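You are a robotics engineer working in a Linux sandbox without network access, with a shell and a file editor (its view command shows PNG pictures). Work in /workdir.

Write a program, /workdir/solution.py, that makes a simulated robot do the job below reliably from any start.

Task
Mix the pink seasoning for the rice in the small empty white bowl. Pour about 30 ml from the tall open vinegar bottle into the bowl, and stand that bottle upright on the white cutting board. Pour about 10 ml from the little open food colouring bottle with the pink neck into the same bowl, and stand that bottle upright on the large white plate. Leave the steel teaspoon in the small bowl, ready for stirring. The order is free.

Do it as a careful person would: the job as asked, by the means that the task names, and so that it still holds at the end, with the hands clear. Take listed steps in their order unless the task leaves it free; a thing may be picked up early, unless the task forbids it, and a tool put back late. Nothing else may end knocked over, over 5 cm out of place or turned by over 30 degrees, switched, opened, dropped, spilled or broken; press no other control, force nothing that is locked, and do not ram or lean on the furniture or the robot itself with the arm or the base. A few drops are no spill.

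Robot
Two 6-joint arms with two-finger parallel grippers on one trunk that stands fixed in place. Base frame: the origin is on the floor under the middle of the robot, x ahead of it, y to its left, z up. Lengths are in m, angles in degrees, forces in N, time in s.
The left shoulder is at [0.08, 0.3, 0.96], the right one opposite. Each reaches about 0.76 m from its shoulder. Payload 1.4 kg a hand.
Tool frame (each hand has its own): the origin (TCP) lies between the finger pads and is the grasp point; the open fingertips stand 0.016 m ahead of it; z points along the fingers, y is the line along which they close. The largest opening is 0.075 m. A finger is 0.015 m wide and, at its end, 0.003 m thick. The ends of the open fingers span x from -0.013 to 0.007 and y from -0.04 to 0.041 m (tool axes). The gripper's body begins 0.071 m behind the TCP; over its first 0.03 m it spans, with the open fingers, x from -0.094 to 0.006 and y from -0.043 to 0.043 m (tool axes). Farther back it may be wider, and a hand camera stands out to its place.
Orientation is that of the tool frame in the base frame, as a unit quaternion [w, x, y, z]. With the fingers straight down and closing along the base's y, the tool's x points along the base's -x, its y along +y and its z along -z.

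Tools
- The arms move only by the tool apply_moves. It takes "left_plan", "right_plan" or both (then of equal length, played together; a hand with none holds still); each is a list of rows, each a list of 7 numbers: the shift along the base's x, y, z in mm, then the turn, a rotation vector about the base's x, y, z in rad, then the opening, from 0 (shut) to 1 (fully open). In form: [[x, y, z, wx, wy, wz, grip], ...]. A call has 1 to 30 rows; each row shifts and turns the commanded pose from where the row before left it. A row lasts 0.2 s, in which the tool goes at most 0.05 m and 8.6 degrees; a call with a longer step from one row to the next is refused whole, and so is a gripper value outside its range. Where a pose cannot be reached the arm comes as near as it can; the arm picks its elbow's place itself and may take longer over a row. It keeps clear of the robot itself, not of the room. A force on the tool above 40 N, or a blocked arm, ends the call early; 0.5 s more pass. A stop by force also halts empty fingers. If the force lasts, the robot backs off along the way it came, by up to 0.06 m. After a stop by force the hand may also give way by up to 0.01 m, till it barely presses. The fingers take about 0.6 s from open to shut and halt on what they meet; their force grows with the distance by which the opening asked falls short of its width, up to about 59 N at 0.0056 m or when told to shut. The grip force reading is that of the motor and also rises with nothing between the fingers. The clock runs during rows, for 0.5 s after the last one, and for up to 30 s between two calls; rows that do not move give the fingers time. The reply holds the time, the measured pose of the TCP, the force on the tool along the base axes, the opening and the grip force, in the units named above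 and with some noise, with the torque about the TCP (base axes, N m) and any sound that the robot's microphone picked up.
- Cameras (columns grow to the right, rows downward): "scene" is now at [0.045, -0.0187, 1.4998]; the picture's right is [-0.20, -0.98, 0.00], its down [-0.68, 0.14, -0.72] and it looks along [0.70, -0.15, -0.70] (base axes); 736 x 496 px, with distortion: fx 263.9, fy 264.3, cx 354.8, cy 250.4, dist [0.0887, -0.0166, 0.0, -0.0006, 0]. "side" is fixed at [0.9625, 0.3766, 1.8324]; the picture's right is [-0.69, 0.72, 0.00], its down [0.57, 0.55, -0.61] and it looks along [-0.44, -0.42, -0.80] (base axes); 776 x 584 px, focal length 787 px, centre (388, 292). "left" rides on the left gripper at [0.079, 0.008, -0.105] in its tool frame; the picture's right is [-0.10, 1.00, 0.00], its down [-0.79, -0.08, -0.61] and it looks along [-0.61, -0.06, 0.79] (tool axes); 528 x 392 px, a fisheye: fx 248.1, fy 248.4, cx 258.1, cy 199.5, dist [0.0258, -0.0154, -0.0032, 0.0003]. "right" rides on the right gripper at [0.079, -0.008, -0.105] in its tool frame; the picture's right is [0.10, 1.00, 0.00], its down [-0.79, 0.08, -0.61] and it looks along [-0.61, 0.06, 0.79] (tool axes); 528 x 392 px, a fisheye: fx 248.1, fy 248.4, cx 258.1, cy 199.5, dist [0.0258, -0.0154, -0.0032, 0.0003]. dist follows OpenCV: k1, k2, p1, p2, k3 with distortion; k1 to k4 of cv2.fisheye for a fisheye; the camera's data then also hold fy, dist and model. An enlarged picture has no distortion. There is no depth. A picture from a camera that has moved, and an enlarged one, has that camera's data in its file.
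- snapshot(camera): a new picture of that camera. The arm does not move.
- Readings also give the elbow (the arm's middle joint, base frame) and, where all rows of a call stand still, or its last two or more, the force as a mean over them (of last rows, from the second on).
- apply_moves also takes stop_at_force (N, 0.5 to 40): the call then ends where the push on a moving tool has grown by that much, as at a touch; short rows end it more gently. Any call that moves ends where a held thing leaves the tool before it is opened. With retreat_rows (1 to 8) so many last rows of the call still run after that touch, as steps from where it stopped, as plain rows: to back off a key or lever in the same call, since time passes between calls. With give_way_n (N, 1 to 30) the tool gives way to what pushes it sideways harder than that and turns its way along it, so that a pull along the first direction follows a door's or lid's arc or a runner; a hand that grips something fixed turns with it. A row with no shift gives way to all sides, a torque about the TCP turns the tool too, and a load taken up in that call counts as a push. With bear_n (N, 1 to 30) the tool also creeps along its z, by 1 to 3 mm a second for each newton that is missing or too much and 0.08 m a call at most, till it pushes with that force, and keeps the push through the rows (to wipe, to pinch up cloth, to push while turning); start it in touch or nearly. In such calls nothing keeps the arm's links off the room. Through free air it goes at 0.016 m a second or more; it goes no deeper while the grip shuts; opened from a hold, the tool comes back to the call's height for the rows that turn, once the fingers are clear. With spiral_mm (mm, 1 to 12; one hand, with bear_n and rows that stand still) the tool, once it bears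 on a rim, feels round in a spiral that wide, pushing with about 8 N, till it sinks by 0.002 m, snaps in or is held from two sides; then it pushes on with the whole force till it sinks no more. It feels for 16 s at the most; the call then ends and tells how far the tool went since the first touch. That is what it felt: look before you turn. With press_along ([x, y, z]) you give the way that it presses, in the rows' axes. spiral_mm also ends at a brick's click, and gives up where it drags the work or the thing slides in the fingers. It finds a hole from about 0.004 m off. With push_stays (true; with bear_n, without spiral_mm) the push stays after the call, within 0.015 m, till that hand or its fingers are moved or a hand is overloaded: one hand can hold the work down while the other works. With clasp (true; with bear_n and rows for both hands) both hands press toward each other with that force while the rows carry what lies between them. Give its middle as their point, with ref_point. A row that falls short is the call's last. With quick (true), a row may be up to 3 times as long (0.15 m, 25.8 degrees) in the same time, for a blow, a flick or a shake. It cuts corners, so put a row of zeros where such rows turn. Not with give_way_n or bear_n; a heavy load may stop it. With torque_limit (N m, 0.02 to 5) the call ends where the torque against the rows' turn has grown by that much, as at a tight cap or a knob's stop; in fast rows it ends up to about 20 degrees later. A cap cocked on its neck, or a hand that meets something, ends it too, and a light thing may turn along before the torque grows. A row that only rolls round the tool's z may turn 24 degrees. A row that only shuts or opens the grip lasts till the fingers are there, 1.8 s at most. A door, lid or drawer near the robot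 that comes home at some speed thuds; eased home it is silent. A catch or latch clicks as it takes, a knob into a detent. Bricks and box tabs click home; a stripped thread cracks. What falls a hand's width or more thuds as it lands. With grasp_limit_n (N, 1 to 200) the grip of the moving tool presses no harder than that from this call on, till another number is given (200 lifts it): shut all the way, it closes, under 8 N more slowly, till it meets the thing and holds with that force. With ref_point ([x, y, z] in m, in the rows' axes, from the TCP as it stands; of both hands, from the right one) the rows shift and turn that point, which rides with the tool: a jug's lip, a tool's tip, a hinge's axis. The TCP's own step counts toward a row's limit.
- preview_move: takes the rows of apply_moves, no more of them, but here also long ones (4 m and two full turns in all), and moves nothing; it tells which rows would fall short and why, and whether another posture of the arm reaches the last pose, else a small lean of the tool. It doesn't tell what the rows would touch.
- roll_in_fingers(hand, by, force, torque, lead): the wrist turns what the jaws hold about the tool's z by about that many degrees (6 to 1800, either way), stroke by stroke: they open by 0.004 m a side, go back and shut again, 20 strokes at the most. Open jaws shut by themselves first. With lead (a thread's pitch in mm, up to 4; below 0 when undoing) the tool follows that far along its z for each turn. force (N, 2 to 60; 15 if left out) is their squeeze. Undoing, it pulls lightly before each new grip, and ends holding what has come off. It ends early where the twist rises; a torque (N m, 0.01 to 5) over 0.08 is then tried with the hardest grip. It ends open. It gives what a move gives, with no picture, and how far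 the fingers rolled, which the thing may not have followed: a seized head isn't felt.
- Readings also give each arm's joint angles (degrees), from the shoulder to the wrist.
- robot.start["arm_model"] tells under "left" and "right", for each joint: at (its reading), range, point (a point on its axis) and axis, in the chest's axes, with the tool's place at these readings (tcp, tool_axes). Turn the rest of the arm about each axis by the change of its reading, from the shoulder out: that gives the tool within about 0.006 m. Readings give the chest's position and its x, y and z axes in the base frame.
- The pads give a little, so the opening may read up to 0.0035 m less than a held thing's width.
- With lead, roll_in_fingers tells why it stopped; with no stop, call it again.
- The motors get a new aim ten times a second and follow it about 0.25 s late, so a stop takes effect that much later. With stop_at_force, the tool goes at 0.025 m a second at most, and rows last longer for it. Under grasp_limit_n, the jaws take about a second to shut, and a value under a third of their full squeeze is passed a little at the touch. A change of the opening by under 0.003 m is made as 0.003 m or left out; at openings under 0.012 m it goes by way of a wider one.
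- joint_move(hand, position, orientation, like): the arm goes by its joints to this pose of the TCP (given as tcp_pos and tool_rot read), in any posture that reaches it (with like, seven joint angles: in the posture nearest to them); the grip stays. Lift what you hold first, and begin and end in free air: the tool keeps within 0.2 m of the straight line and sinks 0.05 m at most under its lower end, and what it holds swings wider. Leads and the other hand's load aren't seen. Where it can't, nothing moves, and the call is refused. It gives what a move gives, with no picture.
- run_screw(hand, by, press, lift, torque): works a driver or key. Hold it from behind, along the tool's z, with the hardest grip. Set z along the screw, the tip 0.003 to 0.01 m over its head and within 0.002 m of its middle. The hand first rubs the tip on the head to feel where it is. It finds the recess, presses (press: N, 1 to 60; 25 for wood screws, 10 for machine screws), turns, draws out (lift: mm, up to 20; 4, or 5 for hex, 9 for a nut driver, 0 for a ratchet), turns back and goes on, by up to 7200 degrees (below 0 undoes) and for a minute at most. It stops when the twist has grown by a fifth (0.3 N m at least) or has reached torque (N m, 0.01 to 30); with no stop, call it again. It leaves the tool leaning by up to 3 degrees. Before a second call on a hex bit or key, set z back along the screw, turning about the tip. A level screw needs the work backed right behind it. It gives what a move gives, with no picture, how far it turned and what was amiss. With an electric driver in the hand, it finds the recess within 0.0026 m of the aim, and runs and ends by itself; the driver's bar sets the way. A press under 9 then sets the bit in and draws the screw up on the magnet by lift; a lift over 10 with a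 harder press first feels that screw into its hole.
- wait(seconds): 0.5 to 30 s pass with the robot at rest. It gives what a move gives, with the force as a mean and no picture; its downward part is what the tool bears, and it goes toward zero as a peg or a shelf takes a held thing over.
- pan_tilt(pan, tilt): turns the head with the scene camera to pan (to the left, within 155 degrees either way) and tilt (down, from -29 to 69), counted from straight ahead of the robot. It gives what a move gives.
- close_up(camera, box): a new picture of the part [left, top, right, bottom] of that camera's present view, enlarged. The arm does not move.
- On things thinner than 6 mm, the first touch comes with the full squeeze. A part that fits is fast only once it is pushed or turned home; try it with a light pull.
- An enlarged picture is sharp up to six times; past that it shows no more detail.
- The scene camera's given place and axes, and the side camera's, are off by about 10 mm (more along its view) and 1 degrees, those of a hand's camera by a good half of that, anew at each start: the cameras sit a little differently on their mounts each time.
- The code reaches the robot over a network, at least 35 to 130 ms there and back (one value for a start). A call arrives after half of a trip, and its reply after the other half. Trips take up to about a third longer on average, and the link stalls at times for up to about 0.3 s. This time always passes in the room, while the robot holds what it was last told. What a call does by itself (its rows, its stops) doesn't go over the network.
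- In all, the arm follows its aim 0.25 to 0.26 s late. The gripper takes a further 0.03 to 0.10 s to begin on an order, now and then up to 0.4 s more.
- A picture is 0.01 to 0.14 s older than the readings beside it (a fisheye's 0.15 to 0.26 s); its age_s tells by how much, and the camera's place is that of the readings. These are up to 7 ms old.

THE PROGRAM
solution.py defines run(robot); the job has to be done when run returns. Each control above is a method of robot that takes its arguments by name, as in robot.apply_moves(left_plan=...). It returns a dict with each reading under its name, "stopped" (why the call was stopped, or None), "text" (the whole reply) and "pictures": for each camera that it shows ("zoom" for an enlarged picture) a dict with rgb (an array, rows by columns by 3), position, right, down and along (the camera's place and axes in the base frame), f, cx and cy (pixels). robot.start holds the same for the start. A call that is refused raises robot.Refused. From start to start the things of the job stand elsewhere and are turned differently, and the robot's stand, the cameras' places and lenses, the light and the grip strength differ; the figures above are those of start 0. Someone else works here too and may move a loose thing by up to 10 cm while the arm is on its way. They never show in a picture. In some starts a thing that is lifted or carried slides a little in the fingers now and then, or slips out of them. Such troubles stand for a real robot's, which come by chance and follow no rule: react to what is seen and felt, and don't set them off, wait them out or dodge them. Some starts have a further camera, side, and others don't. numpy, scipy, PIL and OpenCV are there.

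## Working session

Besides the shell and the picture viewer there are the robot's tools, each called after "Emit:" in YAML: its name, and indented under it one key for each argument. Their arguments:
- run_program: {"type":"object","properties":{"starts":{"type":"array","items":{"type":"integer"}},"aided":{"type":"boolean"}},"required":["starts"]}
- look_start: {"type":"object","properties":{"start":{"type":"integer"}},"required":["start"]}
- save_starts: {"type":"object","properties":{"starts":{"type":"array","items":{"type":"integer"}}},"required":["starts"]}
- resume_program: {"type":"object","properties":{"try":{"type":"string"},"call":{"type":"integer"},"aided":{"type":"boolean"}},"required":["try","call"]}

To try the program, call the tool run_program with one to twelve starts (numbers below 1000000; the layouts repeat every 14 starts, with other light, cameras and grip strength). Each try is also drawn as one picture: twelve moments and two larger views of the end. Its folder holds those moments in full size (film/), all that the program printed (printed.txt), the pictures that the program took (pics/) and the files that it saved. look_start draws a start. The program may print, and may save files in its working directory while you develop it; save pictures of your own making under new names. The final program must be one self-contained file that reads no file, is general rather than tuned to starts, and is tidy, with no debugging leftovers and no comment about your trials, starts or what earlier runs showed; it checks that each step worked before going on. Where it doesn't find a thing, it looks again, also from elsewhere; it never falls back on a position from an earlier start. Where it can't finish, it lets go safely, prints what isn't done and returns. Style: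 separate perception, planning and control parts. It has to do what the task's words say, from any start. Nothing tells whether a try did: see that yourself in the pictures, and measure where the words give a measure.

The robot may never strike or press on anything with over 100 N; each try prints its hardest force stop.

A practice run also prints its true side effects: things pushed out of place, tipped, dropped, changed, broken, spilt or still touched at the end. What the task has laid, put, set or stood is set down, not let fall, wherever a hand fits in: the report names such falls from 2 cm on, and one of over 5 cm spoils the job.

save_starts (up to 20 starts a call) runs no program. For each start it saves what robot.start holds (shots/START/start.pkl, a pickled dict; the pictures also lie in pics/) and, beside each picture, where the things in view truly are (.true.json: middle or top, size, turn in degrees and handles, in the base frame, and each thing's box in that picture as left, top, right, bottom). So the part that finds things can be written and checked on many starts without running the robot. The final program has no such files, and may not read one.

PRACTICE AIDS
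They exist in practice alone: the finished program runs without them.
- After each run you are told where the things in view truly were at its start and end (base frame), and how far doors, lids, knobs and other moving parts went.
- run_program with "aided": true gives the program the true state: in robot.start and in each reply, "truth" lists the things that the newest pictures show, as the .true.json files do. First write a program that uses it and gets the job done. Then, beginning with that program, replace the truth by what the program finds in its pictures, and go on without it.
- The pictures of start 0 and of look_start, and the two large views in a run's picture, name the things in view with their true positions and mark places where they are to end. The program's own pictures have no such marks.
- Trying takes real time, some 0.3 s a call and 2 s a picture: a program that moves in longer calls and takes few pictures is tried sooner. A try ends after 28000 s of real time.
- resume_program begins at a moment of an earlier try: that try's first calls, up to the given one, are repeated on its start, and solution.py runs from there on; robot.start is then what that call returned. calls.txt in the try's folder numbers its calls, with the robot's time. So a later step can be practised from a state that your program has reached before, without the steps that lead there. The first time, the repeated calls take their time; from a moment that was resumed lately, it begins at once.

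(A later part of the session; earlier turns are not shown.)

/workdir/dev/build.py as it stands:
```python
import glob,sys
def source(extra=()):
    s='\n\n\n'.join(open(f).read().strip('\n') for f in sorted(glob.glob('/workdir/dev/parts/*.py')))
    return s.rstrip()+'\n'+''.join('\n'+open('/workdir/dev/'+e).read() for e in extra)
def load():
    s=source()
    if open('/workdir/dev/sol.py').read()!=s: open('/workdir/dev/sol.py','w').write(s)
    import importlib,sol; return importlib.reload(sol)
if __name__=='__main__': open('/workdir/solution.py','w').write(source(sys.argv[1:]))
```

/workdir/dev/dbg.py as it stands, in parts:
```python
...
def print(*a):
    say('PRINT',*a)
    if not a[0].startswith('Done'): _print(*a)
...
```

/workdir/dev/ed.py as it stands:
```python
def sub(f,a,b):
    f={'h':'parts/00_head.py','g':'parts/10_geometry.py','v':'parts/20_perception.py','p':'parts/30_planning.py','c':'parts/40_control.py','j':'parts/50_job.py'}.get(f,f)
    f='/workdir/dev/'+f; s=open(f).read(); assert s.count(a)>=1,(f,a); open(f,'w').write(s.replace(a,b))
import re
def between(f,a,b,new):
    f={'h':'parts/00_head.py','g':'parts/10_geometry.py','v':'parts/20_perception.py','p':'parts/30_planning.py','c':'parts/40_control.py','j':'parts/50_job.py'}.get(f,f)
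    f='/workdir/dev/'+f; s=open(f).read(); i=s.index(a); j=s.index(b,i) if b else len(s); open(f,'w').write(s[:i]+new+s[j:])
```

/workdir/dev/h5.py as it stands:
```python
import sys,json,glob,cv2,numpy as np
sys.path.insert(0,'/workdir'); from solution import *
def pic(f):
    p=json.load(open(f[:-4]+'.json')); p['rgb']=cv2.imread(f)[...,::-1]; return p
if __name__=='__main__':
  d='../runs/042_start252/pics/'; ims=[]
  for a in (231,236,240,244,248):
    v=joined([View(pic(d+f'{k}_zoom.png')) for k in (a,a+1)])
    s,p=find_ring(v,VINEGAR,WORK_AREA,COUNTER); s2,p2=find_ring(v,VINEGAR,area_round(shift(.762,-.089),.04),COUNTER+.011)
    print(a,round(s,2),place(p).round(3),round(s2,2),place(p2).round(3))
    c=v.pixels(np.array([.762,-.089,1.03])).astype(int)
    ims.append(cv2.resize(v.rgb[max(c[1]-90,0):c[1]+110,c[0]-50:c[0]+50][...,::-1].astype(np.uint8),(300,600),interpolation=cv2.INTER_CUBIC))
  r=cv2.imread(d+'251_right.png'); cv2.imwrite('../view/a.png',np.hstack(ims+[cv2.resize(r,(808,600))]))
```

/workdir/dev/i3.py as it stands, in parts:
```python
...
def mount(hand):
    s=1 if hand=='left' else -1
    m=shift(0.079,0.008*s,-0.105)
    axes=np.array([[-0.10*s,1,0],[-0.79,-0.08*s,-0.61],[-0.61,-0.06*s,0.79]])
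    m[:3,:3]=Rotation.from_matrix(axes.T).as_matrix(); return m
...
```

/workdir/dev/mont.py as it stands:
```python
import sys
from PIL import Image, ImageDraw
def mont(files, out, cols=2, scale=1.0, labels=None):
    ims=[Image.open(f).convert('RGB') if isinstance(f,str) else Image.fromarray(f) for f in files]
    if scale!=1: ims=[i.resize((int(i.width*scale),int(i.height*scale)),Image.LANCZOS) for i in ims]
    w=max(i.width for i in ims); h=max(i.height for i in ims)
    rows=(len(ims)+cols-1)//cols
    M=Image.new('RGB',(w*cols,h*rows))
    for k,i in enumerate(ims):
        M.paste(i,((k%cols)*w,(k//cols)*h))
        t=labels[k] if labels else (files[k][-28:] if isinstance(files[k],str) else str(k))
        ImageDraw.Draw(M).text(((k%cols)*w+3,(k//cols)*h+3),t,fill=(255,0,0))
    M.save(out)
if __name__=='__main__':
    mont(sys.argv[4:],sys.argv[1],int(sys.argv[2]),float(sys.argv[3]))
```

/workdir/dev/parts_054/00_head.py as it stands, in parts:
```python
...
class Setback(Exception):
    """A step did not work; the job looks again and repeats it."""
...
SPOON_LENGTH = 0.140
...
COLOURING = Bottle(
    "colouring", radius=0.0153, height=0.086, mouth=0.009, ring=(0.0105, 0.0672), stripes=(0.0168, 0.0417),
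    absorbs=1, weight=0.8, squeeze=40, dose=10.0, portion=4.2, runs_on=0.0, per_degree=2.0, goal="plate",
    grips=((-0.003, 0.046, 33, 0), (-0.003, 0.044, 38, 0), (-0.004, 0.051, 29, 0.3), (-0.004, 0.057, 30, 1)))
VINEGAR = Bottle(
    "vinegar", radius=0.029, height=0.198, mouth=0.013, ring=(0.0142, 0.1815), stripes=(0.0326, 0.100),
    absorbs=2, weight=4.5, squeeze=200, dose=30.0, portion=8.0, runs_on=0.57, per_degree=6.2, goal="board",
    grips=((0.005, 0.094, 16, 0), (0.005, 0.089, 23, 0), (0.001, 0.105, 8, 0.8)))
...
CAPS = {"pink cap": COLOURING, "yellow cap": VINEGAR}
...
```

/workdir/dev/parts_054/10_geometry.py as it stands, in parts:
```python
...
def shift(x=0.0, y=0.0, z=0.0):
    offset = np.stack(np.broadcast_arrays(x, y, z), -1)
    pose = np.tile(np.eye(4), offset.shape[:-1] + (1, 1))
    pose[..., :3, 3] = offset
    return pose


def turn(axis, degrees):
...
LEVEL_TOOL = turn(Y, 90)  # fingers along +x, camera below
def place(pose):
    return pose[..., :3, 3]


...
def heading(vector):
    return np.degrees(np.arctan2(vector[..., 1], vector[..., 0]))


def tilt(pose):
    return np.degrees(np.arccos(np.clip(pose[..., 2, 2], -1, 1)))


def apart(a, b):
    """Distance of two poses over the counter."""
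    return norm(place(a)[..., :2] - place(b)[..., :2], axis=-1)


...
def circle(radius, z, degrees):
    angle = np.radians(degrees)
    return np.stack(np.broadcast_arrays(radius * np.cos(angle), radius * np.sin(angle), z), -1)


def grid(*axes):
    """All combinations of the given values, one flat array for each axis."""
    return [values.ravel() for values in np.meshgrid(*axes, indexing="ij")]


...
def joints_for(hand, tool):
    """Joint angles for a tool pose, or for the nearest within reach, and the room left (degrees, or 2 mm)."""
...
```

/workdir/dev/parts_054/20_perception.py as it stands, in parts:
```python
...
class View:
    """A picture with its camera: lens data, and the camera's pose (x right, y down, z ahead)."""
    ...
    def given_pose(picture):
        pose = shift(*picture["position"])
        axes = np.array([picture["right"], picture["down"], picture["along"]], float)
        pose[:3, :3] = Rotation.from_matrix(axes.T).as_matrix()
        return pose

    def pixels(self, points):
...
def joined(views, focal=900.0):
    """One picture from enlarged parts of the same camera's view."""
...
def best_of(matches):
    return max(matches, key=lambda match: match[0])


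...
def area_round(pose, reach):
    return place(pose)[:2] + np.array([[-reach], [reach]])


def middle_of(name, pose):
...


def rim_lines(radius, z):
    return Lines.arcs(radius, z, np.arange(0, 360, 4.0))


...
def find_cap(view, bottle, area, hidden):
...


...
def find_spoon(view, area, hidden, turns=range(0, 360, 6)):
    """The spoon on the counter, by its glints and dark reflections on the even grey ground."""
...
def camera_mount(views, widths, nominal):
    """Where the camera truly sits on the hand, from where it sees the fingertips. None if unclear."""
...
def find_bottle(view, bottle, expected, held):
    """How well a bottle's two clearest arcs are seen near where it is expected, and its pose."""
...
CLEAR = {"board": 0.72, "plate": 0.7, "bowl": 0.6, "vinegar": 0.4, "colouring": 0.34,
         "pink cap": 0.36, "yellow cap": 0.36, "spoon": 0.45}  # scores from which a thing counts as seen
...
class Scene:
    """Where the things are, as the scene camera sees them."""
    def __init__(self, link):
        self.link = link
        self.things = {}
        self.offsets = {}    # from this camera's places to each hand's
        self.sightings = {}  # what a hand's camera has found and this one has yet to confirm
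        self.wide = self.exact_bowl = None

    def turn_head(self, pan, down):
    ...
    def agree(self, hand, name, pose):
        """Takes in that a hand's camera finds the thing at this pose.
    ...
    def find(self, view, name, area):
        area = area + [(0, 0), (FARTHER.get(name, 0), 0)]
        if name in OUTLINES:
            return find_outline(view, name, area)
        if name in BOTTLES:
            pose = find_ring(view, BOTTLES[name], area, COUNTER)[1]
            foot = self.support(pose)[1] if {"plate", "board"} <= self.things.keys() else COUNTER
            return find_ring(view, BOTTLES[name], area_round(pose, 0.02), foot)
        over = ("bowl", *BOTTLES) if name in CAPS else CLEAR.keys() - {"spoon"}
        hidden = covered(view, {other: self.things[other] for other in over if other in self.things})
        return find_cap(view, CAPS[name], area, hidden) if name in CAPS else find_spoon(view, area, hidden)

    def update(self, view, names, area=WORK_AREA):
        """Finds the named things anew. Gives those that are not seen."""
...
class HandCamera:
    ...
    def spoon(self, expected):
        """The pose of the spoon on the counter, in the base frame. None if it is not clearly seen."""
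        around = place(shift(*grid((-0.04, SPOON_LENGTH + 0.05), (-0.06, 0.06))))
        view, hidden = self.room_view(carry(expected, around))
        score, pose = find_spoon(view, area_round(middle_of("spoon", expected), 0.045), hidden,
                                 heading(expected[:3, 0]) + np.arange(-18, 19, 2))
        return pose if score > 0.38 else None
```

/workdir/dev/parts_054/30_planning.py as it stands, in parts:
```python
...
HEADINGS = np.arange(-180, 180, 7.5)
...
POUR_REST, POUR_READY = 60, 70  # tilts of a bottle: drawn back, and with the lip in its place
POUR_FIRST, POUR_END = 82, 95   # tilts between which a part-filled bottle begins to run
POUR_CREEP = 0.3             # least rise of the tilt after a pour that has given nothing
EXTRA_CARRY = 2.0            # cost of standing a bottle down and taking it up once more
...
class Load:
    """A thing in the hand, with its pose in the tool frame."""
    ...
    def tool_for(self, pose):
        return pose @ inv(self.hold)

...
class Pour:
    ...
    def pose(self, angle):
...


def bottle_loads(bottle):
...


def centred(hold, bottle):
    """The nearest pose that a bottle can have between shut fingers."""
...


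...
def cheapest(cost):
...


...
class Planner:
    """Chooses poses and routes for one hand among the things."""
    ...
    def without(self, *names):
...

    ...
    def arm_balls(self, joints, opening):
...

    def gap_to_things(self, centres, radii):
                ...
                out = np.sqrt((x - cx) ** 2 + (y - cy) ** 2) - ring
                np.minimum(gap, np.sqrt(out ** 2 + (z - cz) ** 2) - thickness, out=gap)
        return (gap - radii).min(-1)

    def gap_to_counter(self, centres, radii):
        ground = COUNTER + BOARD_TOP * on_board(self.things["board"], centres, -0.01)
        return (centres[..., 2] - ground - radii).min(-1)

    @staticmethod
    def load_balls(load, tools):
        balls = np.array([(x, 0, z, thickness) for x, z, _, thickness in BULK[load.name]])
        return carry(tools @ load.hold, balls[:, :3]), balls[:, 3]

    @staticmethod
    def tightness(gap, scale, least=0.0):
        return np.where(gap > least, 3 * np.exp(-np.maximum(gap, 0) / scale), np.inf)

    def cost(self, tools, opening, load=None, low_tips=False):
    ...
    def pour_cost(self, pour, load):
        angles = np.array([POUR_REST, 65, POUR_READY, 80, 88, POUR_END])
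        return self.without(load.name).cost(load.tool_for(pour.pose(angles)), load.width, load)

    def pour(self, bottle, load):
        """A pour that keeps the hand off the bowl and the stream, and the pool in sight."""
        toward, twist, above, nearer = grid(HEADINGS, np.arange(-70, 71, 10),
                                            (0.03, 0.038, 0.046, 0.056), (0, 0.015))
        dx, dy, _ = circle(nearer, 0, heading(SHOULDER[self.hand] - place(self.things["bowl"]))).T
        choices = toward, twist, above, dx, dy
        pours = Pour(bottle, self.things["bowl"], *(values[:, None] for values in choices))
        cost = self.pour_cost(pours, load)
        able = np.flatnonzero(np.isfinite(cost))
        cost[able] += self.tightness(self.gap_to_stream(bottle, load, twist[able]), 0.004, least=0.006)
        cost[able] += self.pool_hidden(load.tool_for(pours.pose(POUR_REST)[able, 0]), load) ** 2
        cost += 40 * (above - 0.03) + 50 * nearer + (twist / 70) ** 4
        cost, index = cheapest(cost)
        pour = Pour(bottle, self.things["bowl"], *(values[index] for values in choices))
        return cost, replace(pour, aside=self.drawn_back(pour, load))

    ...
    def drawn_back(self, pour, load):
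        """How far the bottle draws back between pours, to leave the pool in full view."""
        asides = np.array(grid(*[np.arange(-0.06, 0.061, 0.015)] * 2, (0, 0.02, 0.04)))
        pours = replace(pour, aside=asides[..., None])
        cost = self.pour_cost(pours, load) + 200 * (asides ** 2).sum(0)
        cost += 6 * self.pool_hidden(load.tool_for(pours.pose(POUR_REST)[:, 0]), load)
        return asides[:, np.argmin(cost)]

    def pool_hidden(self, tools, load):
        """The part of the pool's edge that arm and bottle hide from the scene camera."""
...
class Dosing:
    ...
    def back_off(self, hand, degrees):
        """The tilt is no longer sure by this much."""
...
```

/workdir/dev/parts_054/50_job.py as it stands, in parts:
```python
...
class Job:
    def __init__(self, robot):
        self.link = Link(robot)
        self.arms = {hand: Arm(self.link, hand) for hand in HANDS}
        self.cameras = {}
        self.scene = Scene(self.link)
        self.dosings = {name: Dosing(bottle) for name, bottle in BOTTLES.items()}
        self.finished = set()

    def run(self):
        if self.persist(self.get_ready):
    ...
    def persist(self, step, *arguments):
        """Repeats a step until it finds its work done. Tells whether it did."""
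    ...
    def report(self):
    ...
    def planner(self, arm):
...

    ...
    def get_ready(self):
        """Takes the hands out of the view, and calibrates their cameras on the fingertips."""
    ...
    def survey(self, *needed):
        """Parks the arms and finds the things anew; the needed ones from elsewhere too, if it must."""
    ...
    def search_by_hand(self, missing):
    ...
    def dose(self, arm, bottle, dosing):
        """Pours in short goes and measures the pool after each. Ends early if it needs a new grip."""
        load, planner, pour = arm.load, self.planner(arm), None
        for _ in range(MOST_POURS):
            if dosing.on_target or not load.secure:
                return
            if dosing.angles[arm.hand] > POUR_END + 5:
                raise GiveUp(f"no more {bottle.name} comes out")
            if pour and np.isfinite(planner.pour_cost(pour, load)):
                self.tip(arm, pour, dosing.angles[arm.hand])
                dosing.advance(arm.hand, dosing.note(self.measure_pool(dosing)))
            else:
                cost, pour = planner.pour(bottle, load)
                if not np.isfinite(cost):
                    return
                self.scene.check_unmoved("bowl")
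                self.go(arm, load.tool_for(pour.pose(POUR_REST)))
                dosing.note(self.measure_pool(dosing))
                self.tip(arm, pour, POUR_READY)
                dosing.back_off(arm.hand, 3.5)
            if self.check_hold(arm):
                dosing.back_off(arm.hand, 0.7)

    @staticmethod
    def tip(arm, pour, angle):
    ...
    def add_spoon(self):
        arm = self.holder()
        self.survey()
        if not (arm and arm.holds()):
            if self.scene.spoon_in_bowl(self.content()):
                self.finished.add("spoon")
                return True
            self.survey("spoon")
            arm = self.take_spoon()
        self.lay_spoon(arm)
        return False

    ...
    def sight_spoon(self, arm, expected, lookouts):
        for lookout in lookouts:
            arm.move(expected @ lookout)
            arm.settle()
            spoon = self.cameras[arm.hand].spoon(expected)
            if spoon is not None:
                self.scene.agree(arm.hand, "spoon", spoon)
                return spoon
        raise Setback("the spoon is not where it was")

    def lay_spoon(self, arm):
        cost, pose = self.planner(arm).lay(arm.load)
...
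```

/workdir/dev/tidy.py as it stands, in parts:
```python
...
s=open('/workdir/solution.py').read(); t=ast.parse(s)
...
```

```bash
cd /workdir/dev; cat > j9.py <<'EOF'
import sys,glob,pickle,cv2,numpy as np
from i3 import *
ims=[];lab=[]
for e in pickle.load(open('../runs/027_start208/log.pkl','rb')):
    if e['n'] in(194,204) and 'pose' in e:
        im=cv2.imdecode(e['pic']['rgb'],1); p=dict(e['pic']); p['rgb']=im; v=View(p,e['pose'])
        cv2.circle(im,tuple(v.pixels(place(e['res'][1])+[0,0,.006]).astype(int).tolist()),4,(255,0,0),-1)
        ims.append(cv2.resize(im,(400,400))); lab.append(str(e['n']))
d='../runs/055_start303/pics/'
for k in (93,94,100,101,105,107):
    ims.append(cv2.resize(np.ascontiguousarray(pic(d+f'{k:03d}_zoom.png')['rgb']),(400,400))); lab.append(str(k))
mont(ims,'../view/a.png',4,1.0,lab)
for hand,cal in (('left',(11,15)),('right',(20,24))):
    m=mount(hand); m=camera_mount([View(pic(d+f'{k:03d}_zoom.png'),m) for k in cal],[0.075,0.03],m)
    hold=bottle_loads(COLOURING)[0].hold
    for f in sorted(glob.glob(d+'*_zoom.png')):
        k=int(f.split('/')[-1][:3]); p=pic(f)
        if not 45<k<112 or p['position'][2]>1.4: continue
        seen,h=find_bottle(View(p,m),COLOURING,hold,True); h=centred(h,COLOURING); hold=h
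        tool=View.given_pose(p)@inv(mount(hand))
        if hand=='left': print(k,round(seen,2),np.round(place(inv(h))*1000,1),round(tilt(h)-90,1),place(tool).round(3),tool[:3,2].round(2),tool[:3,0].round(2))
EOF
python3 j9.py; sed -n 84,96p ../runs/055_start303/calls.txt
```

```text
53 0.96 [-0.8 -0.  46. ] 37.6 [0.395 0.061 0.974] [ 0.65 -0.29 -0.7 ] [-0.65  0.25 -0.71]
60 1.0 [-0.7 -0.  45.9] 38.1 [0.513 0.012 1.032] [ 0.39 -0.45 -0.8 ] [-0.65 -0.75  0.11]
65 1.0 [-0.7 -0.  45.9] 38.3 [0.512 0.012 1.032] [ 0.39 -0.46 -0.8 ] [-0.65 -0.75  0.11]
70 1.0 [-0.7 -0.  45.9] 38.3 [0.512 0.012 1.032] [ 0.39 -0.46 -0.8 ] [-0.66 -0.75  0.11]
75 1.0 [-0.7 -0.  45.9] 38.3 [0.513 0.011 1.031] [ 0.39 -0.46 -0.8 ] [-0.65 -0.75  0.11]
80 1.0 [-0.3 -0.  46. ] 39.8 [0.513 0.011 1.032] [ 0.39 -0.45 -0.8 ] [-0.65 -0.75  0.1 ]
87 1.0 [-0.3 -0.  45.9] 39.7 [0.514 0.011 1.031] [ 0.36 -0.49 -0.8 ] [-0.67 -0.73  0.14]
94 1.0 [-0.3 -0.  45.8] 40.3 [0.514 0.011 1.031] [ 0.36 -0.49 -0.79] [-0.66 -0.73  0.14]
101 1.0 [ 0.9  0.  46.2] 45.5 [0.514 0.01  1.031] [ 0.37 -0.49 -0.79] [-0.67 -0.73  0.14]
84 128.6 s close_up
85 134.1 s apply_moves
86 136.9 s apply_moves
87 136.9 s close_up
88 139.0 s wait
89 139.1 s close_up
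90 145.7 s apply_moves
91 147.1 s apply_moves
92 147.1 s close_up
93 147.2 s close_up
94 153.5 s close_up
95 153.6 s close_up
96 155.7 s wait
```

View /workdir/view/a.png

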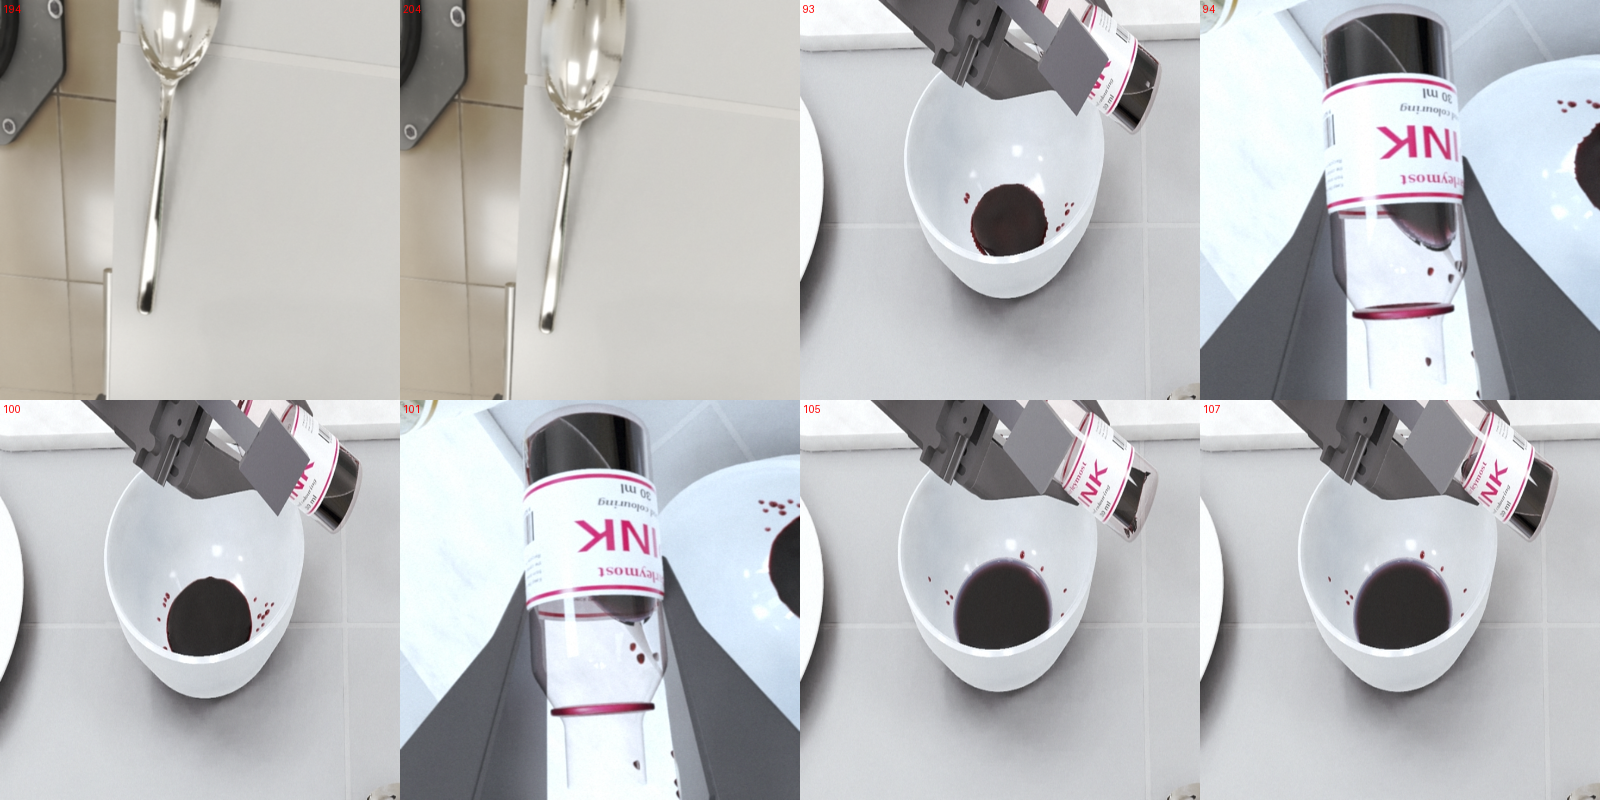

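```bash
cd /workdir/dev; cat > k1.py <<'EOF'
import sys,glob
from h5 import *
def hold(beyond,height,pitch): return inv(shift(beyond,0,height)@turn(Y,pitch)@LEVEL_TOOL)
for run,hand in (('055_start303','left'),('055_start301','right'),('055_start299','left'),('055_start304','right')):
  d=f'../runs/{run}/pics/'
  ov=joined([View(pic(d+f'{k:03d}_zoom.png')) for k in (27,28)])
  sc=Scene(None); sc.update(ov,list(CLEAR))
  P=Planner(hand,lambda x:x,sc.things,place(ov.pose))
  for B,w,g,ps in ((COLOURING,0.0306,(-0.001,0.046),(37.6,40.3,45.5,50)),(VINEGAR,0.058,(0.005,0.094),(16,20,25,30,35))):
    L=Load(B.name,hold(*g,ps[0]),w,0.06)
    c,pour=P.pour(B,L)
    if not np.isfinite(c): continue
    o=[]
    for p in ps:
        L.hold=hold(*g,p); tools=L.tool_for(pour.pose(np.array([60,65,70,80,88,95])))
        gap=P.without(B.name).gap_to_things(*P.arm_balls(joints_for(hand,tools)[0],w))
        c2,p2=P.pour(B,L)
        o.append(f'{p}: cost {P.pour_cost(pour,L):.2f} gap {gap.min()*1000:.0f} (new {P.pour_cost(p2,L):.2f} {p2.toward} {p2.twist} {p2.above})')
    print(run[-3:],B.name[:3],pour.toward,pour.twist,pour.above,'\n   '+'\n   '.join(o))
EOF
python3 k1.py
```

```text
303 col 75.0 -40 0.046 
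   37.6: cost 0.75 gap 19 (new 0.75 75.0 -40 0.046)
   40.3: cost 0.97 gap 16 (new 2.09 -142.5 30 0.038)
   45.5: cost 1.59 gap 10 (new 2.04 -142.5 30 0.046)
   50: cost 2.75 gap 3 (new 2.82 90.0 -20 0.056)
303 vin -105.0 40 0.046 
   16: cost 0.51 gap 31 (new 0.51 -105.0 40 0.046)
   20: cost 0.53 gap 28 (new 0.53 -105.0 40 0.046)
   25: cost 0.58 gap 25 (new 0.53 -105.0 40 0.046)
   30: cost 0.68 gap 22 (new 0.59 -105.0 40 0.046)
   35: cost 1.04 gap 18 (new 0.83 -112.5 40 0.046)
301 col 120.0 -40 0.046 
   37.6: cost 0.71 gap 19 (new 0.71 120.0 -40 0.046)
   40.3: cost 0.90 gap 16 (new 1.00 127.5 -30 0.046)
   45.5: cost 1.46 gap 10 (new 1.66 -97.5 30 0.056)
   50: cost 2.57 gap 3 (new 2.14 135.0 -20 0.056)
301 vin 90.0 -40 0.046 
   16: cost 0.50 gap 31 (new 0.50 90.0 -40 0.046)
   20: cost 0.51 gap 28 (new 0.51 90.0 -40 0.046)
   25: cost 0.54 gap 25 (new 0.54 90.0 -40 0.046)
   30: cost 0.63 gap 22 (new 0.63 90.0 -40 0.046)
   35: cost 0.96 gap 18 (new 0.77 97.5 -40 0.046)Traceback (most recent call last):
  File "/workdir/dev/k1.py", line 6, in <module>
    ov=joined([View(pic(d+f'{k:03d}_zoom.png')) for k in (27,28)])
                    ~~~^^^^^^^^^^^^^^^^^^^^^^^
  File "/workdir/dev/h5.py", line 4, in pic
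    p=json.load(open(f[:-4]+'.json')); p['rgb']=cv2.imread(f)[...,::-1]; return p
                ~~~~^^^^^^^^^^^^^^^^
FileNotFoundError: [Errno 2] No such file or directory: '../runs/055_start299/pics/027_zoom.json'
```

```bash
cd /workdir/dev; python3 - <<'EOF'
from ed import *
# pour height follows a changed hold
sub('p','''POUR_CREEP = 0.3 ''','''POUR_HEIGHTS = np.array([0.03, 0.038, 0.046, 0.056])  # of the lip over the rim
POUR_CREEP = 0.3 ''')
sub('p','''        toward, twist, above, nearer = grid(HEADINGS, np.arange(-70, 71, 10),
                                            (0.03, 0.038, 0.046, 0.056), (0, 0.015))
''','''        toward, twist, above, nearer = grid(HEADINGS, np.arange(-70, 71, 10), POUR_HEIGHTS, (0, 0.015))
''')
sub('p','''        return self.without(load.name).cost(load.tool_for(pour.pose(angles)), load.width, load)
''','''        cost = self.without(load.name).cost(load.tool_for(pour.pose(angles)), load.width, load)
        return cost + 40 * np.ravel(pour.above - POUR_HEIGHTS[0])
''')
sub('p','''        cost += 40 * (above - 0.03) + 50 * nearer''','''        cost += 50 * nearer''')
sub('p','''    @staticmethod
    def gap_to_stream''','''    def adapted(self, pour, load):
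        """The same pour from the height that suits a changed hold. None if it no longer fits."""
        cost, index = cheapest(self.pour_cost(replace(pour, above=POUR_HEIGHTS[:, None]), load))
        return replace(pour, above=POUR_HEIGHTS[index]) if np.isfinite(cost) else None

    @staticmethod
    def gap_to_stream''')
sub('j','''            if pour and np.isfinite(planner.pour_cost(pour, load)):
''','''            if pour:
''')
sub('j','''                dosing.back_off(arm.hand, 0.7)
''','''                dosing.back_off(arm.hand, 0.7)
                pour = planner.adapted(pour, load)
''')
# the spoon's direction
sub('v','''def rim_lines(''','''def end_for_end(spoon):
    return spoon @ shift(SPOON_LENGTH) @ turn(Z, 180)


def rim_lines(''')
sub('v','''        score, pose = find_spoon(view, area_round(middle_of("spoon", expected), 0.045), hidden,
                                 heading(expected[:3, 0]) + np.arange(-18, 19, 2))
        return pose if score > 0.38 else None
''','''        area, turns = area_round(middle_of("spoon", expected), 0.045), heading(expected[:3, 0]) + np.arange(-18, 19, 2)
        other_score, other_way = find_spoon(view, area, hidden, turns + 180)
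        score, pose = best_of([find_spoon(view, area, hidden, turns), (other_score - 0.1, other_way)])
        return pose if score > 0.38 else None
''')
sub('v','''        self.wide = self.exact_bowl = None
''','''        self.scoop = None    # where a hand's camera has seen the spoon's scoop, which this one may mistake
        self.wide = self.exact_bowl = None
''')
sub('v','''        return find_cap(view, CAPS[name], area, hidden) if name in CAPS else find_spoon(view, area, hidden)
''','''        if name in CAPS:
            return find_cap(view, CAPS[name], area, hidden)
        score, pose = find_spoon(view, area, hidden)
        mistaken = self.scoop is not None and apart(end_for_end(pose), self.scoop) < 0.05
        return score, end_for_end(pose) if mistaken else pose
''')
sub('j','''            if spoon is not None:
                self.scene.agree(arm.hand, "spoon", spoon)
''','''            if spoon is not None:
                self.scene.scoop = spoon
                if apart(spoon, expected) > apart(end_for_end(spoon), expected):
                    raise Setback("the spoon lies the other way round")
                self.scene.agree(arm.hand, "spoon", spoon)
''')
EOF
python3 build.py; python3 tidy.py; grep -n "pour_cost" parts/*.py; sed -i "s/'055_start299','left'),('055_start304','right')/'055_start304','right'),/; s/c2,p2=P.pour(B,L)/p2=P.adapted(pour,L) or pour/; s/{P.pour_cost(pour,L):.2f}/{P.pour_cost(pour,L)[0]:.2f}/; s/{P.pour_cost(p2,L):.2f}/{P.pour_cost(p2,L)[0]:.2f}/" k1.py; python3 k1.py
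```

```text
1940 lines; long: []
trailing [] triple blank []
unused []
[]
[(1561, 'print(f"Trying again: {setback}")'), (1563, 'print(f"Cannot go on: {reason!r}")'), (1565, 'print(f"Giving up on the step {step.__name__}")'), (1574, 'print(f"{\'Done\' if done else \'NOT done\'}: {what}")'), (1928, 'print(f"While letting go: {trouble!r}")')]
parts/30_planning.py:217:    def pour_cost(self, pour, load):
parts/30_planning.py:228:        cost = self.pour_cost(pours, load)
parts/30_planning.py:239:        cost, index = cheapest(self.pour_cost(replace(pour, above=POUR_HEIGHTS[:, None]), load))
parts/30_planning.py:254:        cost = self.pour_cost(pours, load) + 200 * (asides ** 2).sum(0)
303 col 75.0 -40 0.046 
   37.6: cost 1.39 gap 19 (new 1.39 75.0 -40 0.046)
   40.3: cost 1.61 gap 16 (new 1.61 75.0 -40 0.046)
   45.5: cost 2.23 gap 10 (new 2.02 75.0 -40 0.056)
   50: cost 3.39 gap 3 (new 2.69 75.0 -40 0.056)
303 vin -105.0 40 0.046 
   16: cost 1.15 gap 31 (new 1.15 -105.0 40 0.046)
   20: cost 1.17 gap 28 (new 1.17 -105.0 40 0.046)
   25: cost 1.22 gap 25 (new 1.22 -105.0 40 0.046)
   30: cost 1.32 gap 22 (new 1.32 -105.0 40 0.046)
   35: cost 1.68 gap 18 (new 1.68 -105.0 40 0.046)
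301 col 120.0 -40 0.046 
   37.6: cost 1.35 gap 19 (new 1.35 120.0 -40 0.046)
   40.3: cost 1.54 gap 16 (new 1.51 120.0 -40 0.056)
   45.5: cost 2.10 gap 10 (new 1.84 120.0 -40 0.056)
   50: cost 3.21 gap 3 (new 2.43 120.0 -40 0.056)
301 vin 90.0 -40 0.046 
   16: cost 1.14 gap 31 (new 1.14 90.0 -40 0.046)
   20: cost 1.15 gap 28 (new 1.15 90.0 -40 0.046)
   25: cost 1.18 gap 25 (new 1.18 90.0 -40 0.046)
   30: cost 1.27 gap 22 (new 1.27 90.0 -40 0.046)
   35: cost 1.60 gap 18 (new 1.60 90.0 -40 0.046)
304 col 135.0 -40 0.038 
   37.6: cost 2.35 gap 11 (new 2.10 135.0 -40 0.046)
   40.3: cost 2.74 gap 8 (new 2.31 135.0 -40 0.046)
   45.5: cost inf gap 2 (new 2.63 135.0 -40 0.056)
   50: cost inf gap -4 (new 3.20 135.0 -40 0.056)
304 vin 90.0 -50 0.046 
   16: cost 1.14 gap 25 (new 1.14 90.0 -50 0.046)
   20: cost 1.16 gap 22 (new 1.16 90.0 -50 0.046)
   25: cost 1.34 gap 19 (new 1.34 90.0 -50 0.046)
   30: cost 1.69 gap 16 (new 1.69 90.0 -50 0.046)
   35: cost 2.41 gap 13 (new 2.41 90.0 -50 0.046)
```

```bash
cd /workdir/dev; python3 - <<'EOF'
from ed import *
sub('p','''        cost, index = cheapest(self.pour_cost(replace(pour, above=POUR_HEIGHTS[:, None]), load))
''','''        cost, index = cheapest(self.cost_with_view(replace(pour, above=POUR_HEIGHTS[:, None]), load))
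''')
sub('p','''        pours = replace(pour, aside=asides[..., None])
        cost = self.pour_cost(pours, load) + 200 * (asides ** 2).sum(0)
        cost += 6 * self.pool_hidden(load.tool_for(pours.pose(POUR_REST)[:, 0]), load)
        return asides[:, np.argmin(cost)]
''','''        cost = self.cost_with_view(replace(pour, aside=asides[..., None]), load) + 200 * (asides ** 2).sum(0)
        return asides[:, np.argmin(cost)]

    def cost_with_view(self, pours, load):
        return self.pour_cost(pours, load) + 6 * self.pool_hidden(load.tool_for(pours.pose(POUR_REST)[:, 0]), load)
''')
sub('j','''        self.finished = set()
''','''        self.finished = set()
        self.spoon_missed = 0  # how often a hand has not seen the spoon where the scene camera did
''')
sub('j','''            self.survey("spoon")
''','''            self.survey("spoon")
            if self.spoon_missed > 1:
                self.search_by_hand(["spoon"])
''')
sub('j','''        raise Setback("the spoon is not where it was")''','''        self.spoon_missed += 1
        raise Setback("the spoon is not where it was")''')
EOF
python3 build.py; python3 tidy.py | head -3; python3 k1.py | grep -A4 col; cat build.py; cat > miss.py <<'EOF'
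_ji=Job.__init__
def _init(s,r):
    _ji(s,r); s.spoon_missed=2
Job.__init__=_init
EOF
```

```text
1945 lines; long: []
trailing [] triple blank []
unused []
303 col 75.0 -40 0.046 
   37.6: cost 1.39 gap 19 (new 1.39 75.0 -40 0.046)
   40.3: cost 1.61 gap 16 (new 1.61 75.0 -40 0.046)
   45.5: cost 2.23 gap 10 (new 2.02 75.0 -40 0.056)
   50: cost 3.39 gap 3 (new 2.69 75.0 -40 0.056)
--
301 col 120.0 -40 0.046 
   37.6: cost 1.35 gap 19 (new 1.35 120.0 -40 0.046)
   40.3: cost 1.54 gap 16 (new 1.51 120.0 -40 0.056)
   45.5: cost 2.10 gap 10 (new 1.84 120.0 -40 0.056)
   50: cost 3.21 gap 3 (new 2.43 120.0 -40 0.056)
--
304 col 135.0 -40 0.038 
   37.6: cost 2.35 gap 11 (new 2.10 135.0 -40 0.046)
   40.3: cost 2.74 gap 8 (new 2.31 135.0 -40 0.046)
   45.5: cost inf gap 2 (new 2.63 135.0 -40 0.056)
   50: cost inf gap -4 (new 3.20 135.0 -40 0.056)
import glob,sys
def source(extra=()):
    s='\n\n\n'.join(open(f).read().strip('\n') for f in sorted(glob.glob('/workdir/dev/parts/*.py')))
    return s.rstrip()+'\n'+''.join('\n'+open('/workdir/dev/'+e).read() for e in extra)
def load():
    s=source()
    if open('/workdir/dev/sol.py').read()!=s: open('/workdir/dev/sol.py','w').write(s)
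    import importlib,sol; return importlib.reload(sol)
if __name__=='__main__': open('/workdir/solution.py','w').write(source(sys.argv[1:]))
```

Emit:
run_program:
  starts: [298,303]

```text
start 298: the program ran to its end; ended at 377 s after 233 calls; force stops 0; side effects: none; picture: runs/056_start298/film.png
truly, at the start (base frame, m): rice vinegar bottle middle [0.692, -0.32, 0.999], turned 90.0 degrees; small rice bowl middle [0.57, -0.035, 0.93], turned 4.0 degrees; board top [0.815, -0.02, 0.911], turned -88.0 degrees; food colouring bottle middle [0.425, 0.054, 0.943], turned 75.0 degrees; serving plate top [0.487, 0.273, 0.906], turned -20.0 degrees; teaspoon middle [0.507, -0.195, 0.907], turned -1.0 degrees; serving plate middle [0.487, 0.273, 0.91], turned -20.0 degrees; vinegar cap middle [0.55, -0.4, 0.908], turned -90.0 degrees; right unit drawer middle [0.627, -0.3, 0.78], slid to 0.0 (shut 0.0, open 0.475); colouring cap middle [0.65, 0.33, 0.908], turned -90.0 degrees; right middle cupboard door middle [0.429, 0.176, 0.51], turned to 0.0 degrees (shut 0.0, open 108.0)
truly, at the end (base frame, m): rice vinegar bottle middle [0.745, -0.14, 1.01], turned 111.0 degrees; small rice bowl middle [0.57, -0.035, 0.93], turned 4.0 degrees; board top [0.815, -0.02, 0.911], turned -89.0 degrees; food colouring bottle middle [0.494, 0.27, 0.949], turned 108.0 degrees; serving plate top [0.487, 0.273, 0.906], turned -20.0 degrees; teaspoon middle [0.545, -0.006, 0.95], turned -33.0 degrees
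truly, parts that move: right unit drawer slides from 0 (shut) to 475 (open) mm: 0 at the start, 0 to 0 on the way, 0 at the end; right middle cupboard door turns from 0 (shut) to 108 (open) degrees: 0 at the start, 0 to 0 on the way, 0 at the end; lunch box catch turns from 0 (shut) to 100 (open) degrees: 0 at the start, 0 to 0 on the way, 0 at the end; lunch box lid turns from 0 (shut) to 105 (open) degrees: -0 at the start, -0 to -0 on the way, -0 at the end
Done: 9.9 of 10 ml colouring poured
Done: colouring bottle on the plate
Done: 34.1 of 30 ml vinegar poured
Done: vinegar bottle on the board
Done: spoon in the bowl

start 303: the program ran to its end; ended at 432 s after 274 calls; force stops 0; side effects: none; picture: runs/056_start303/film.png
truly, at the start (base frame, m): rice vinegar bottle middle [0.558, -0.1, 0.999], turned 16.0 degrees; small rice bowl middle [0.519, 0.055, 0.93], turned 121.0 degrees; board top [0.765, 0.03, 0.911], turned -88.0 degrees; food colouring bottle middle [0.391, 0.064, 0.943], turned -163.0 degrees; serving plate top [0.52, 0.27, 0.906], turned -90.0 degrees; teaspoon middle [0.418, -0.108, 0.907], turned 81.0 degrees; serving plate middle [0.52, 0.27, 0.91], turned -90.0 degrees; vinegar cap middle [0.5, -0.35, 0.908], turned -90.0 degrees; right unit drawer middle [0.577, -0.25, 0.78], slid to 0.0 (shut 0.0, open 0.475); colouring cap middle [0.6, 0.38, 0.908], turned -90.0 degrees; right middle cupboard door middle [0.379, 0.226, 0.51], turned to 0.0 degrees (shut 0.0, open 108.0)
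truly, at the end (base frame, m): rice vinegar bottle middle [0.714, -0.076, 1.01], turned -28.0 degrees; small rice bowl middle [0.519, 0.055, 0.93], turned 121.0 degrees; board top [0.765, 0.03, 0.911], turned -88.0 degrees; food colouring bottle middle [0.53, 0.268, 0.949], turned -142.0 degrees; serving plate top [0.52, 0.27, 0.906], turned -90.0 degrees; teaspoon middle [0.49, 0.069, 0.949], turned -38.0 degrees
truly, parts that move: right unit drawer slides from 0 (shut) to 475 (open) mm: 0 at the start, 0 to 0 on the way, 0 at the end; right middle cupboard door turns from 0 (shut) to 108 (open) degrees: 0 at the start, 0 to 0 on the way, 0 at the end; lunch box catch turns from 0 (shut) to 100 (open) degrees: 0 at the start, 0 to 0 on the way, 0 at the end
Trying again: the left arm has stopped in row 7 (left hand): the held thing left the tool; the commanded pose is now the measured one
Done: 10.0 of 10 ml colouring poured
Done: colouring bottle on the plate
Done: 31.1 of 30 ml vinegar poured
Done: vinegar bottle on the board
Done: spoon in the bowl
```

```bash
cd /workdir/dev; cat > only_spoon.py <<'EOF'
def run(robot):
    j=Job(robot); j.get_ready()
    j.dosings['colouring'].poured=9.5; j.dosings['vinegar'].poured=30.1
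    _f=Scene.find
    def find(s,v,n,a):
        r=_f(s,v,n,a)
        if n=='spoon': print('scene spoon',round(r[0],2),place(middle_of(n,r[1])).round(3),round(heading(r[1][:3,0])))
        return r
    Scene.find=find
    j.persist(j.add_spoon); j.report()
EOF
python3 build.py only_spoon.py; sed -n 228,250p ../runs/055_start298/calls.txt | tr '\n' ';'
```

```text
228 378.1 s apply_moves;229 379.1 s apply_moves;230 379.2 s close_up;231 380.6 s apply_moves;232 381.6 s apply_moves;233 381.7 s close_up;234 383.5 s apply_moves;235 384.5 s apply_moves;236 384.6 s close_up;237 386.6 s apply_moves;238 387.6 s apply_moves;239 388.6 s apply_moves;240 388.7 s close_up;241 392.2 s apply_moves;242 397.4 s apply_moves;243 397.4 s close_up;244 397.6 s close_up;245 403.8 s close_up;246 403.9 s close_up;247 404.1 s close_up;248 412.0 s apply_moves;249 416.9 s apply_moves;250 417.7 s apply_moves;
```

Emit:
resume_program:
  try: "055_start298"
  call: 242

```text
start 298: the program ran to its end; ended at 878 s after 329 calls; force stops 0; side effects: spilled 34 ml or g; small bowl was pushed out of place; something was spilt; picture: runs/057_start298/film.png
truly, at the start (base frame, m): rice vinegar bottle middle [0.692, -0.32, 0.999], turned 90.0 degrees; small rice bowl middle [0.57, -0.035, 0.93], turned 4.0 degrees; board top [0.815, -0.02, 0.911], turned -88.0 degrees; food colouring bottle middle [0.425, 0.054, 0.943], turned 75.0 degrees; serving plate top [0.487, 0.273, 0.906], turned -20.0 degrees; teaspoon middle [0.507, -0.195, 0.907], turned -1.0 degrees; serving plate middle [0.487, 0.273, 0.91], turned -20.0 degrees; vinegar cap middle [0.55, -0.4, 0.908], turned -90.0 degrees; right unit drawer middle [0.627, -0.3, 0.78], slid to 0.0 (shut 0.0, open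 0.475); colouring cap middle [0.65, 0.33, 0.908], turned -90.0 degrees; right middle cupboard door middle [0.429, 0.176, 0.51], turned to 0.0 degrees (shut 0.0, open 108.0)
truly, at the end (base frame, m): rice vinegar bottle middle [0.756, -0.136, 1.01], turned 109.0 degrees; small rice bowl middle [0.473, -0.476, 0.93], turned 5.0 degrees; board top [0.815, -0.02, 0.911], turned -88.0 degrees; food colouring bottle middle [0.491, 0.27, 0.949], turned 111.0 degrees; serving plate top [0.487, 0.273, 0.906], turned -20.0 degrees; teaspoon middle [0.596, -0.108, 0.907], turned -15.0 degrees
truly, parts that move: right unit drawer slides from 0 (shut) to 475 (open) mm: 0 at the start, 0 to 0 on the way, 0 at the end; right middle cupboard door turns from 0 (shut) to 108 (open) degrees: 0 at the start, 0 to 0 on the way, 0 at the end; lunch box catch turns from 0 (shut) to 100 (open) degrees: 0 at the start, 0 to 0 on the way, 0 at the end; lunch box lid turns from 0 (shut) to 105 (open) degrees: -0 at the start, -0 to -0 on the way, -0 at the end
scene spoon 0.46 [ 0.554 -0.118  0.9  ] 0
scene spoon 0.45 [ 0.552 -0.118  0.9  ] 0
scene spoon 0.48 [ 0.549 -0.123  0.9  ] 180
Trying again: the fingers have missed the spoon
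scene spoon 0.41 [ 0.564 -0.12   0.9  ] 180
scene spoon 0.4 [ 0.371 -0.364  0.9  ] -84
scene spoon 0.49 [ 0.572 -0.123  0.9  ] 180
Trying again: the fingers have missed the spoon
scene spoon 0.57 [ 0.564 -0.12   0.9  ] 174
scene spoon 0.57 [ 0.564 -0.12   0.9  ] 174
Trying again: the fingers have missed the spoon
scene spoon 0.57 [ 0.564 -0.12   0.9  ] 174
scene spoon 0.57 [ 0.566 -0.12   0.9  ] 174
Trying again: the fingers have missed the spoon
scene spoon 0.57 [ 0.564 -0.12   0.9  ] 174
scene spoon 0.56 [ 0.564 -0.12   0.9  ] 174
Trying again: the fingers have missed the spoon
scene spoon 0.55 [ 0.563 -0.12   0.9  ] 174
scene spoon 0.56 [ 0.563 -0.12   0.9  ] 174
Trying again: the fingers have missed the spoon
scene spoon 0.61 [ 0.581 -0.118  0.9  ] 174
scene spoon 0.61 [ 0.581 -0.118  0.9  ] 174
Trying again: the fingers have missed the spoon
scene spoon 0.55 [ 0.581 -0.118  0.9  ] 168
scene spoon 0.56 [ 0.581 -0.118  0.9  ] 168
Trying again: the right arm did not reach its aim
Trying again: the right arm did not reach its aim
scene spoon 0.58 [ 0.584 -0.114  0.9  ] 168
Trying again: not found: bowl
scene spoon 0.6 [ 0.584 -0.114  0.9  ] 168
Trying again: not found: bowl
scene spoon 0.6 [ 0.582 -0.114  0.9  ] 168
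Trying again: the right arm has stopped in row 9 (right hand): the held thing left the tool; the commanded pose is now the measured one
Giving up on the step add_spoon
Done: 9.5 of 10 ml colouring poured
NOT done: colouring bottle on the plate
Done: 30.1 of 30 ml vinegar poured
NOT done: vinegar bottle on the board
NOT done: spoon in the bowl
```

```bash
cd /workdir/dev; python3 build.py; ls ../runs/057_start298/film ; ls ../runs/057_start298/pics/*.png | sed 's/.*\///;s/.png//;s/_zoom//' | sort -n | tr '\n' ' '; sed -n 243,330p ../runs/057_start298/calls.txt | awk '{printf "%s:%s ",$1,substr($4,1,2)}'
```

```text
00_0s.png
01_52s.png
02_106s.png
03_183s.png
04_297s.png
05_430s.png
06_542s.png
07_669s.png
08_794s.png
09_823s.png
10_852s.png
11_878s.png
285_left 289 292 293_right 297 300 302_scene 303 304 305 306 307 309_scene 310 311 313_scene 315_scene 317_scene 322 331 342 343 344 345 346 348_scene 349 350 352_scene 354_scene 356_scene 361 369 381 382 383 384 385 389 397 407 408 409 411 412 417 425 436 437 438 439 440 444 452 462 463 464 465 466 472 480 490 491 492 493 494 500 508 518 519 520 522 523 528 536 545 546 549_scene 550 551 553_scene 554 555 557_scene 558 559 561_scene 562 563 565_left 568_right 570 571 573_scene 574 575 577_scene 578 579 581_scene 582 583 585_scene 586 587 589_left 592_right 594 595 597_scene 598 599 601_scene 602 603 605_scene 606 607 609_scene 610 611 613_left 616_right 243:ap 244:ap 245:ap 246:ap 247:sn 248:ap 249:ap 250:wa 251:cl 252:ap 253:wa 254:cl 255:sn 256:ap 257:ap 258:wa 259:cl 260:ap 261:wa 262:cl 263:pa 264:sn 265:cl 266:cl 267:cl 268:cl 269:cl 270:pa 271:sn 272:cl 273:cl 274:pa 275:sn 276:pa 277:sn 278:pa 279:sn 280:ap 281:ap 282:ap 283:ap 284:cl 285:ap 286:ap 287:ap 288:ap 289:ap 290:ap 291:ap 292:ap 293:cl 294:ap 295:ap 296:ap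 297:ap 298:ap 299:ap 300:wa 301:ap 302:ap 303:cl 304:cl 305:cl 306:cl 307:cl 308:pa 309:sn 310:cl 311:cl 312:pa 313:sn 314:pa 315:sn 316:pa 317:sn 318:ap 319:ap 320:ap 321:ap 322:cl 323:ap 324:ap 325:ap 326:ap 327:ap 328:ap 329:ap 330:cl 
```

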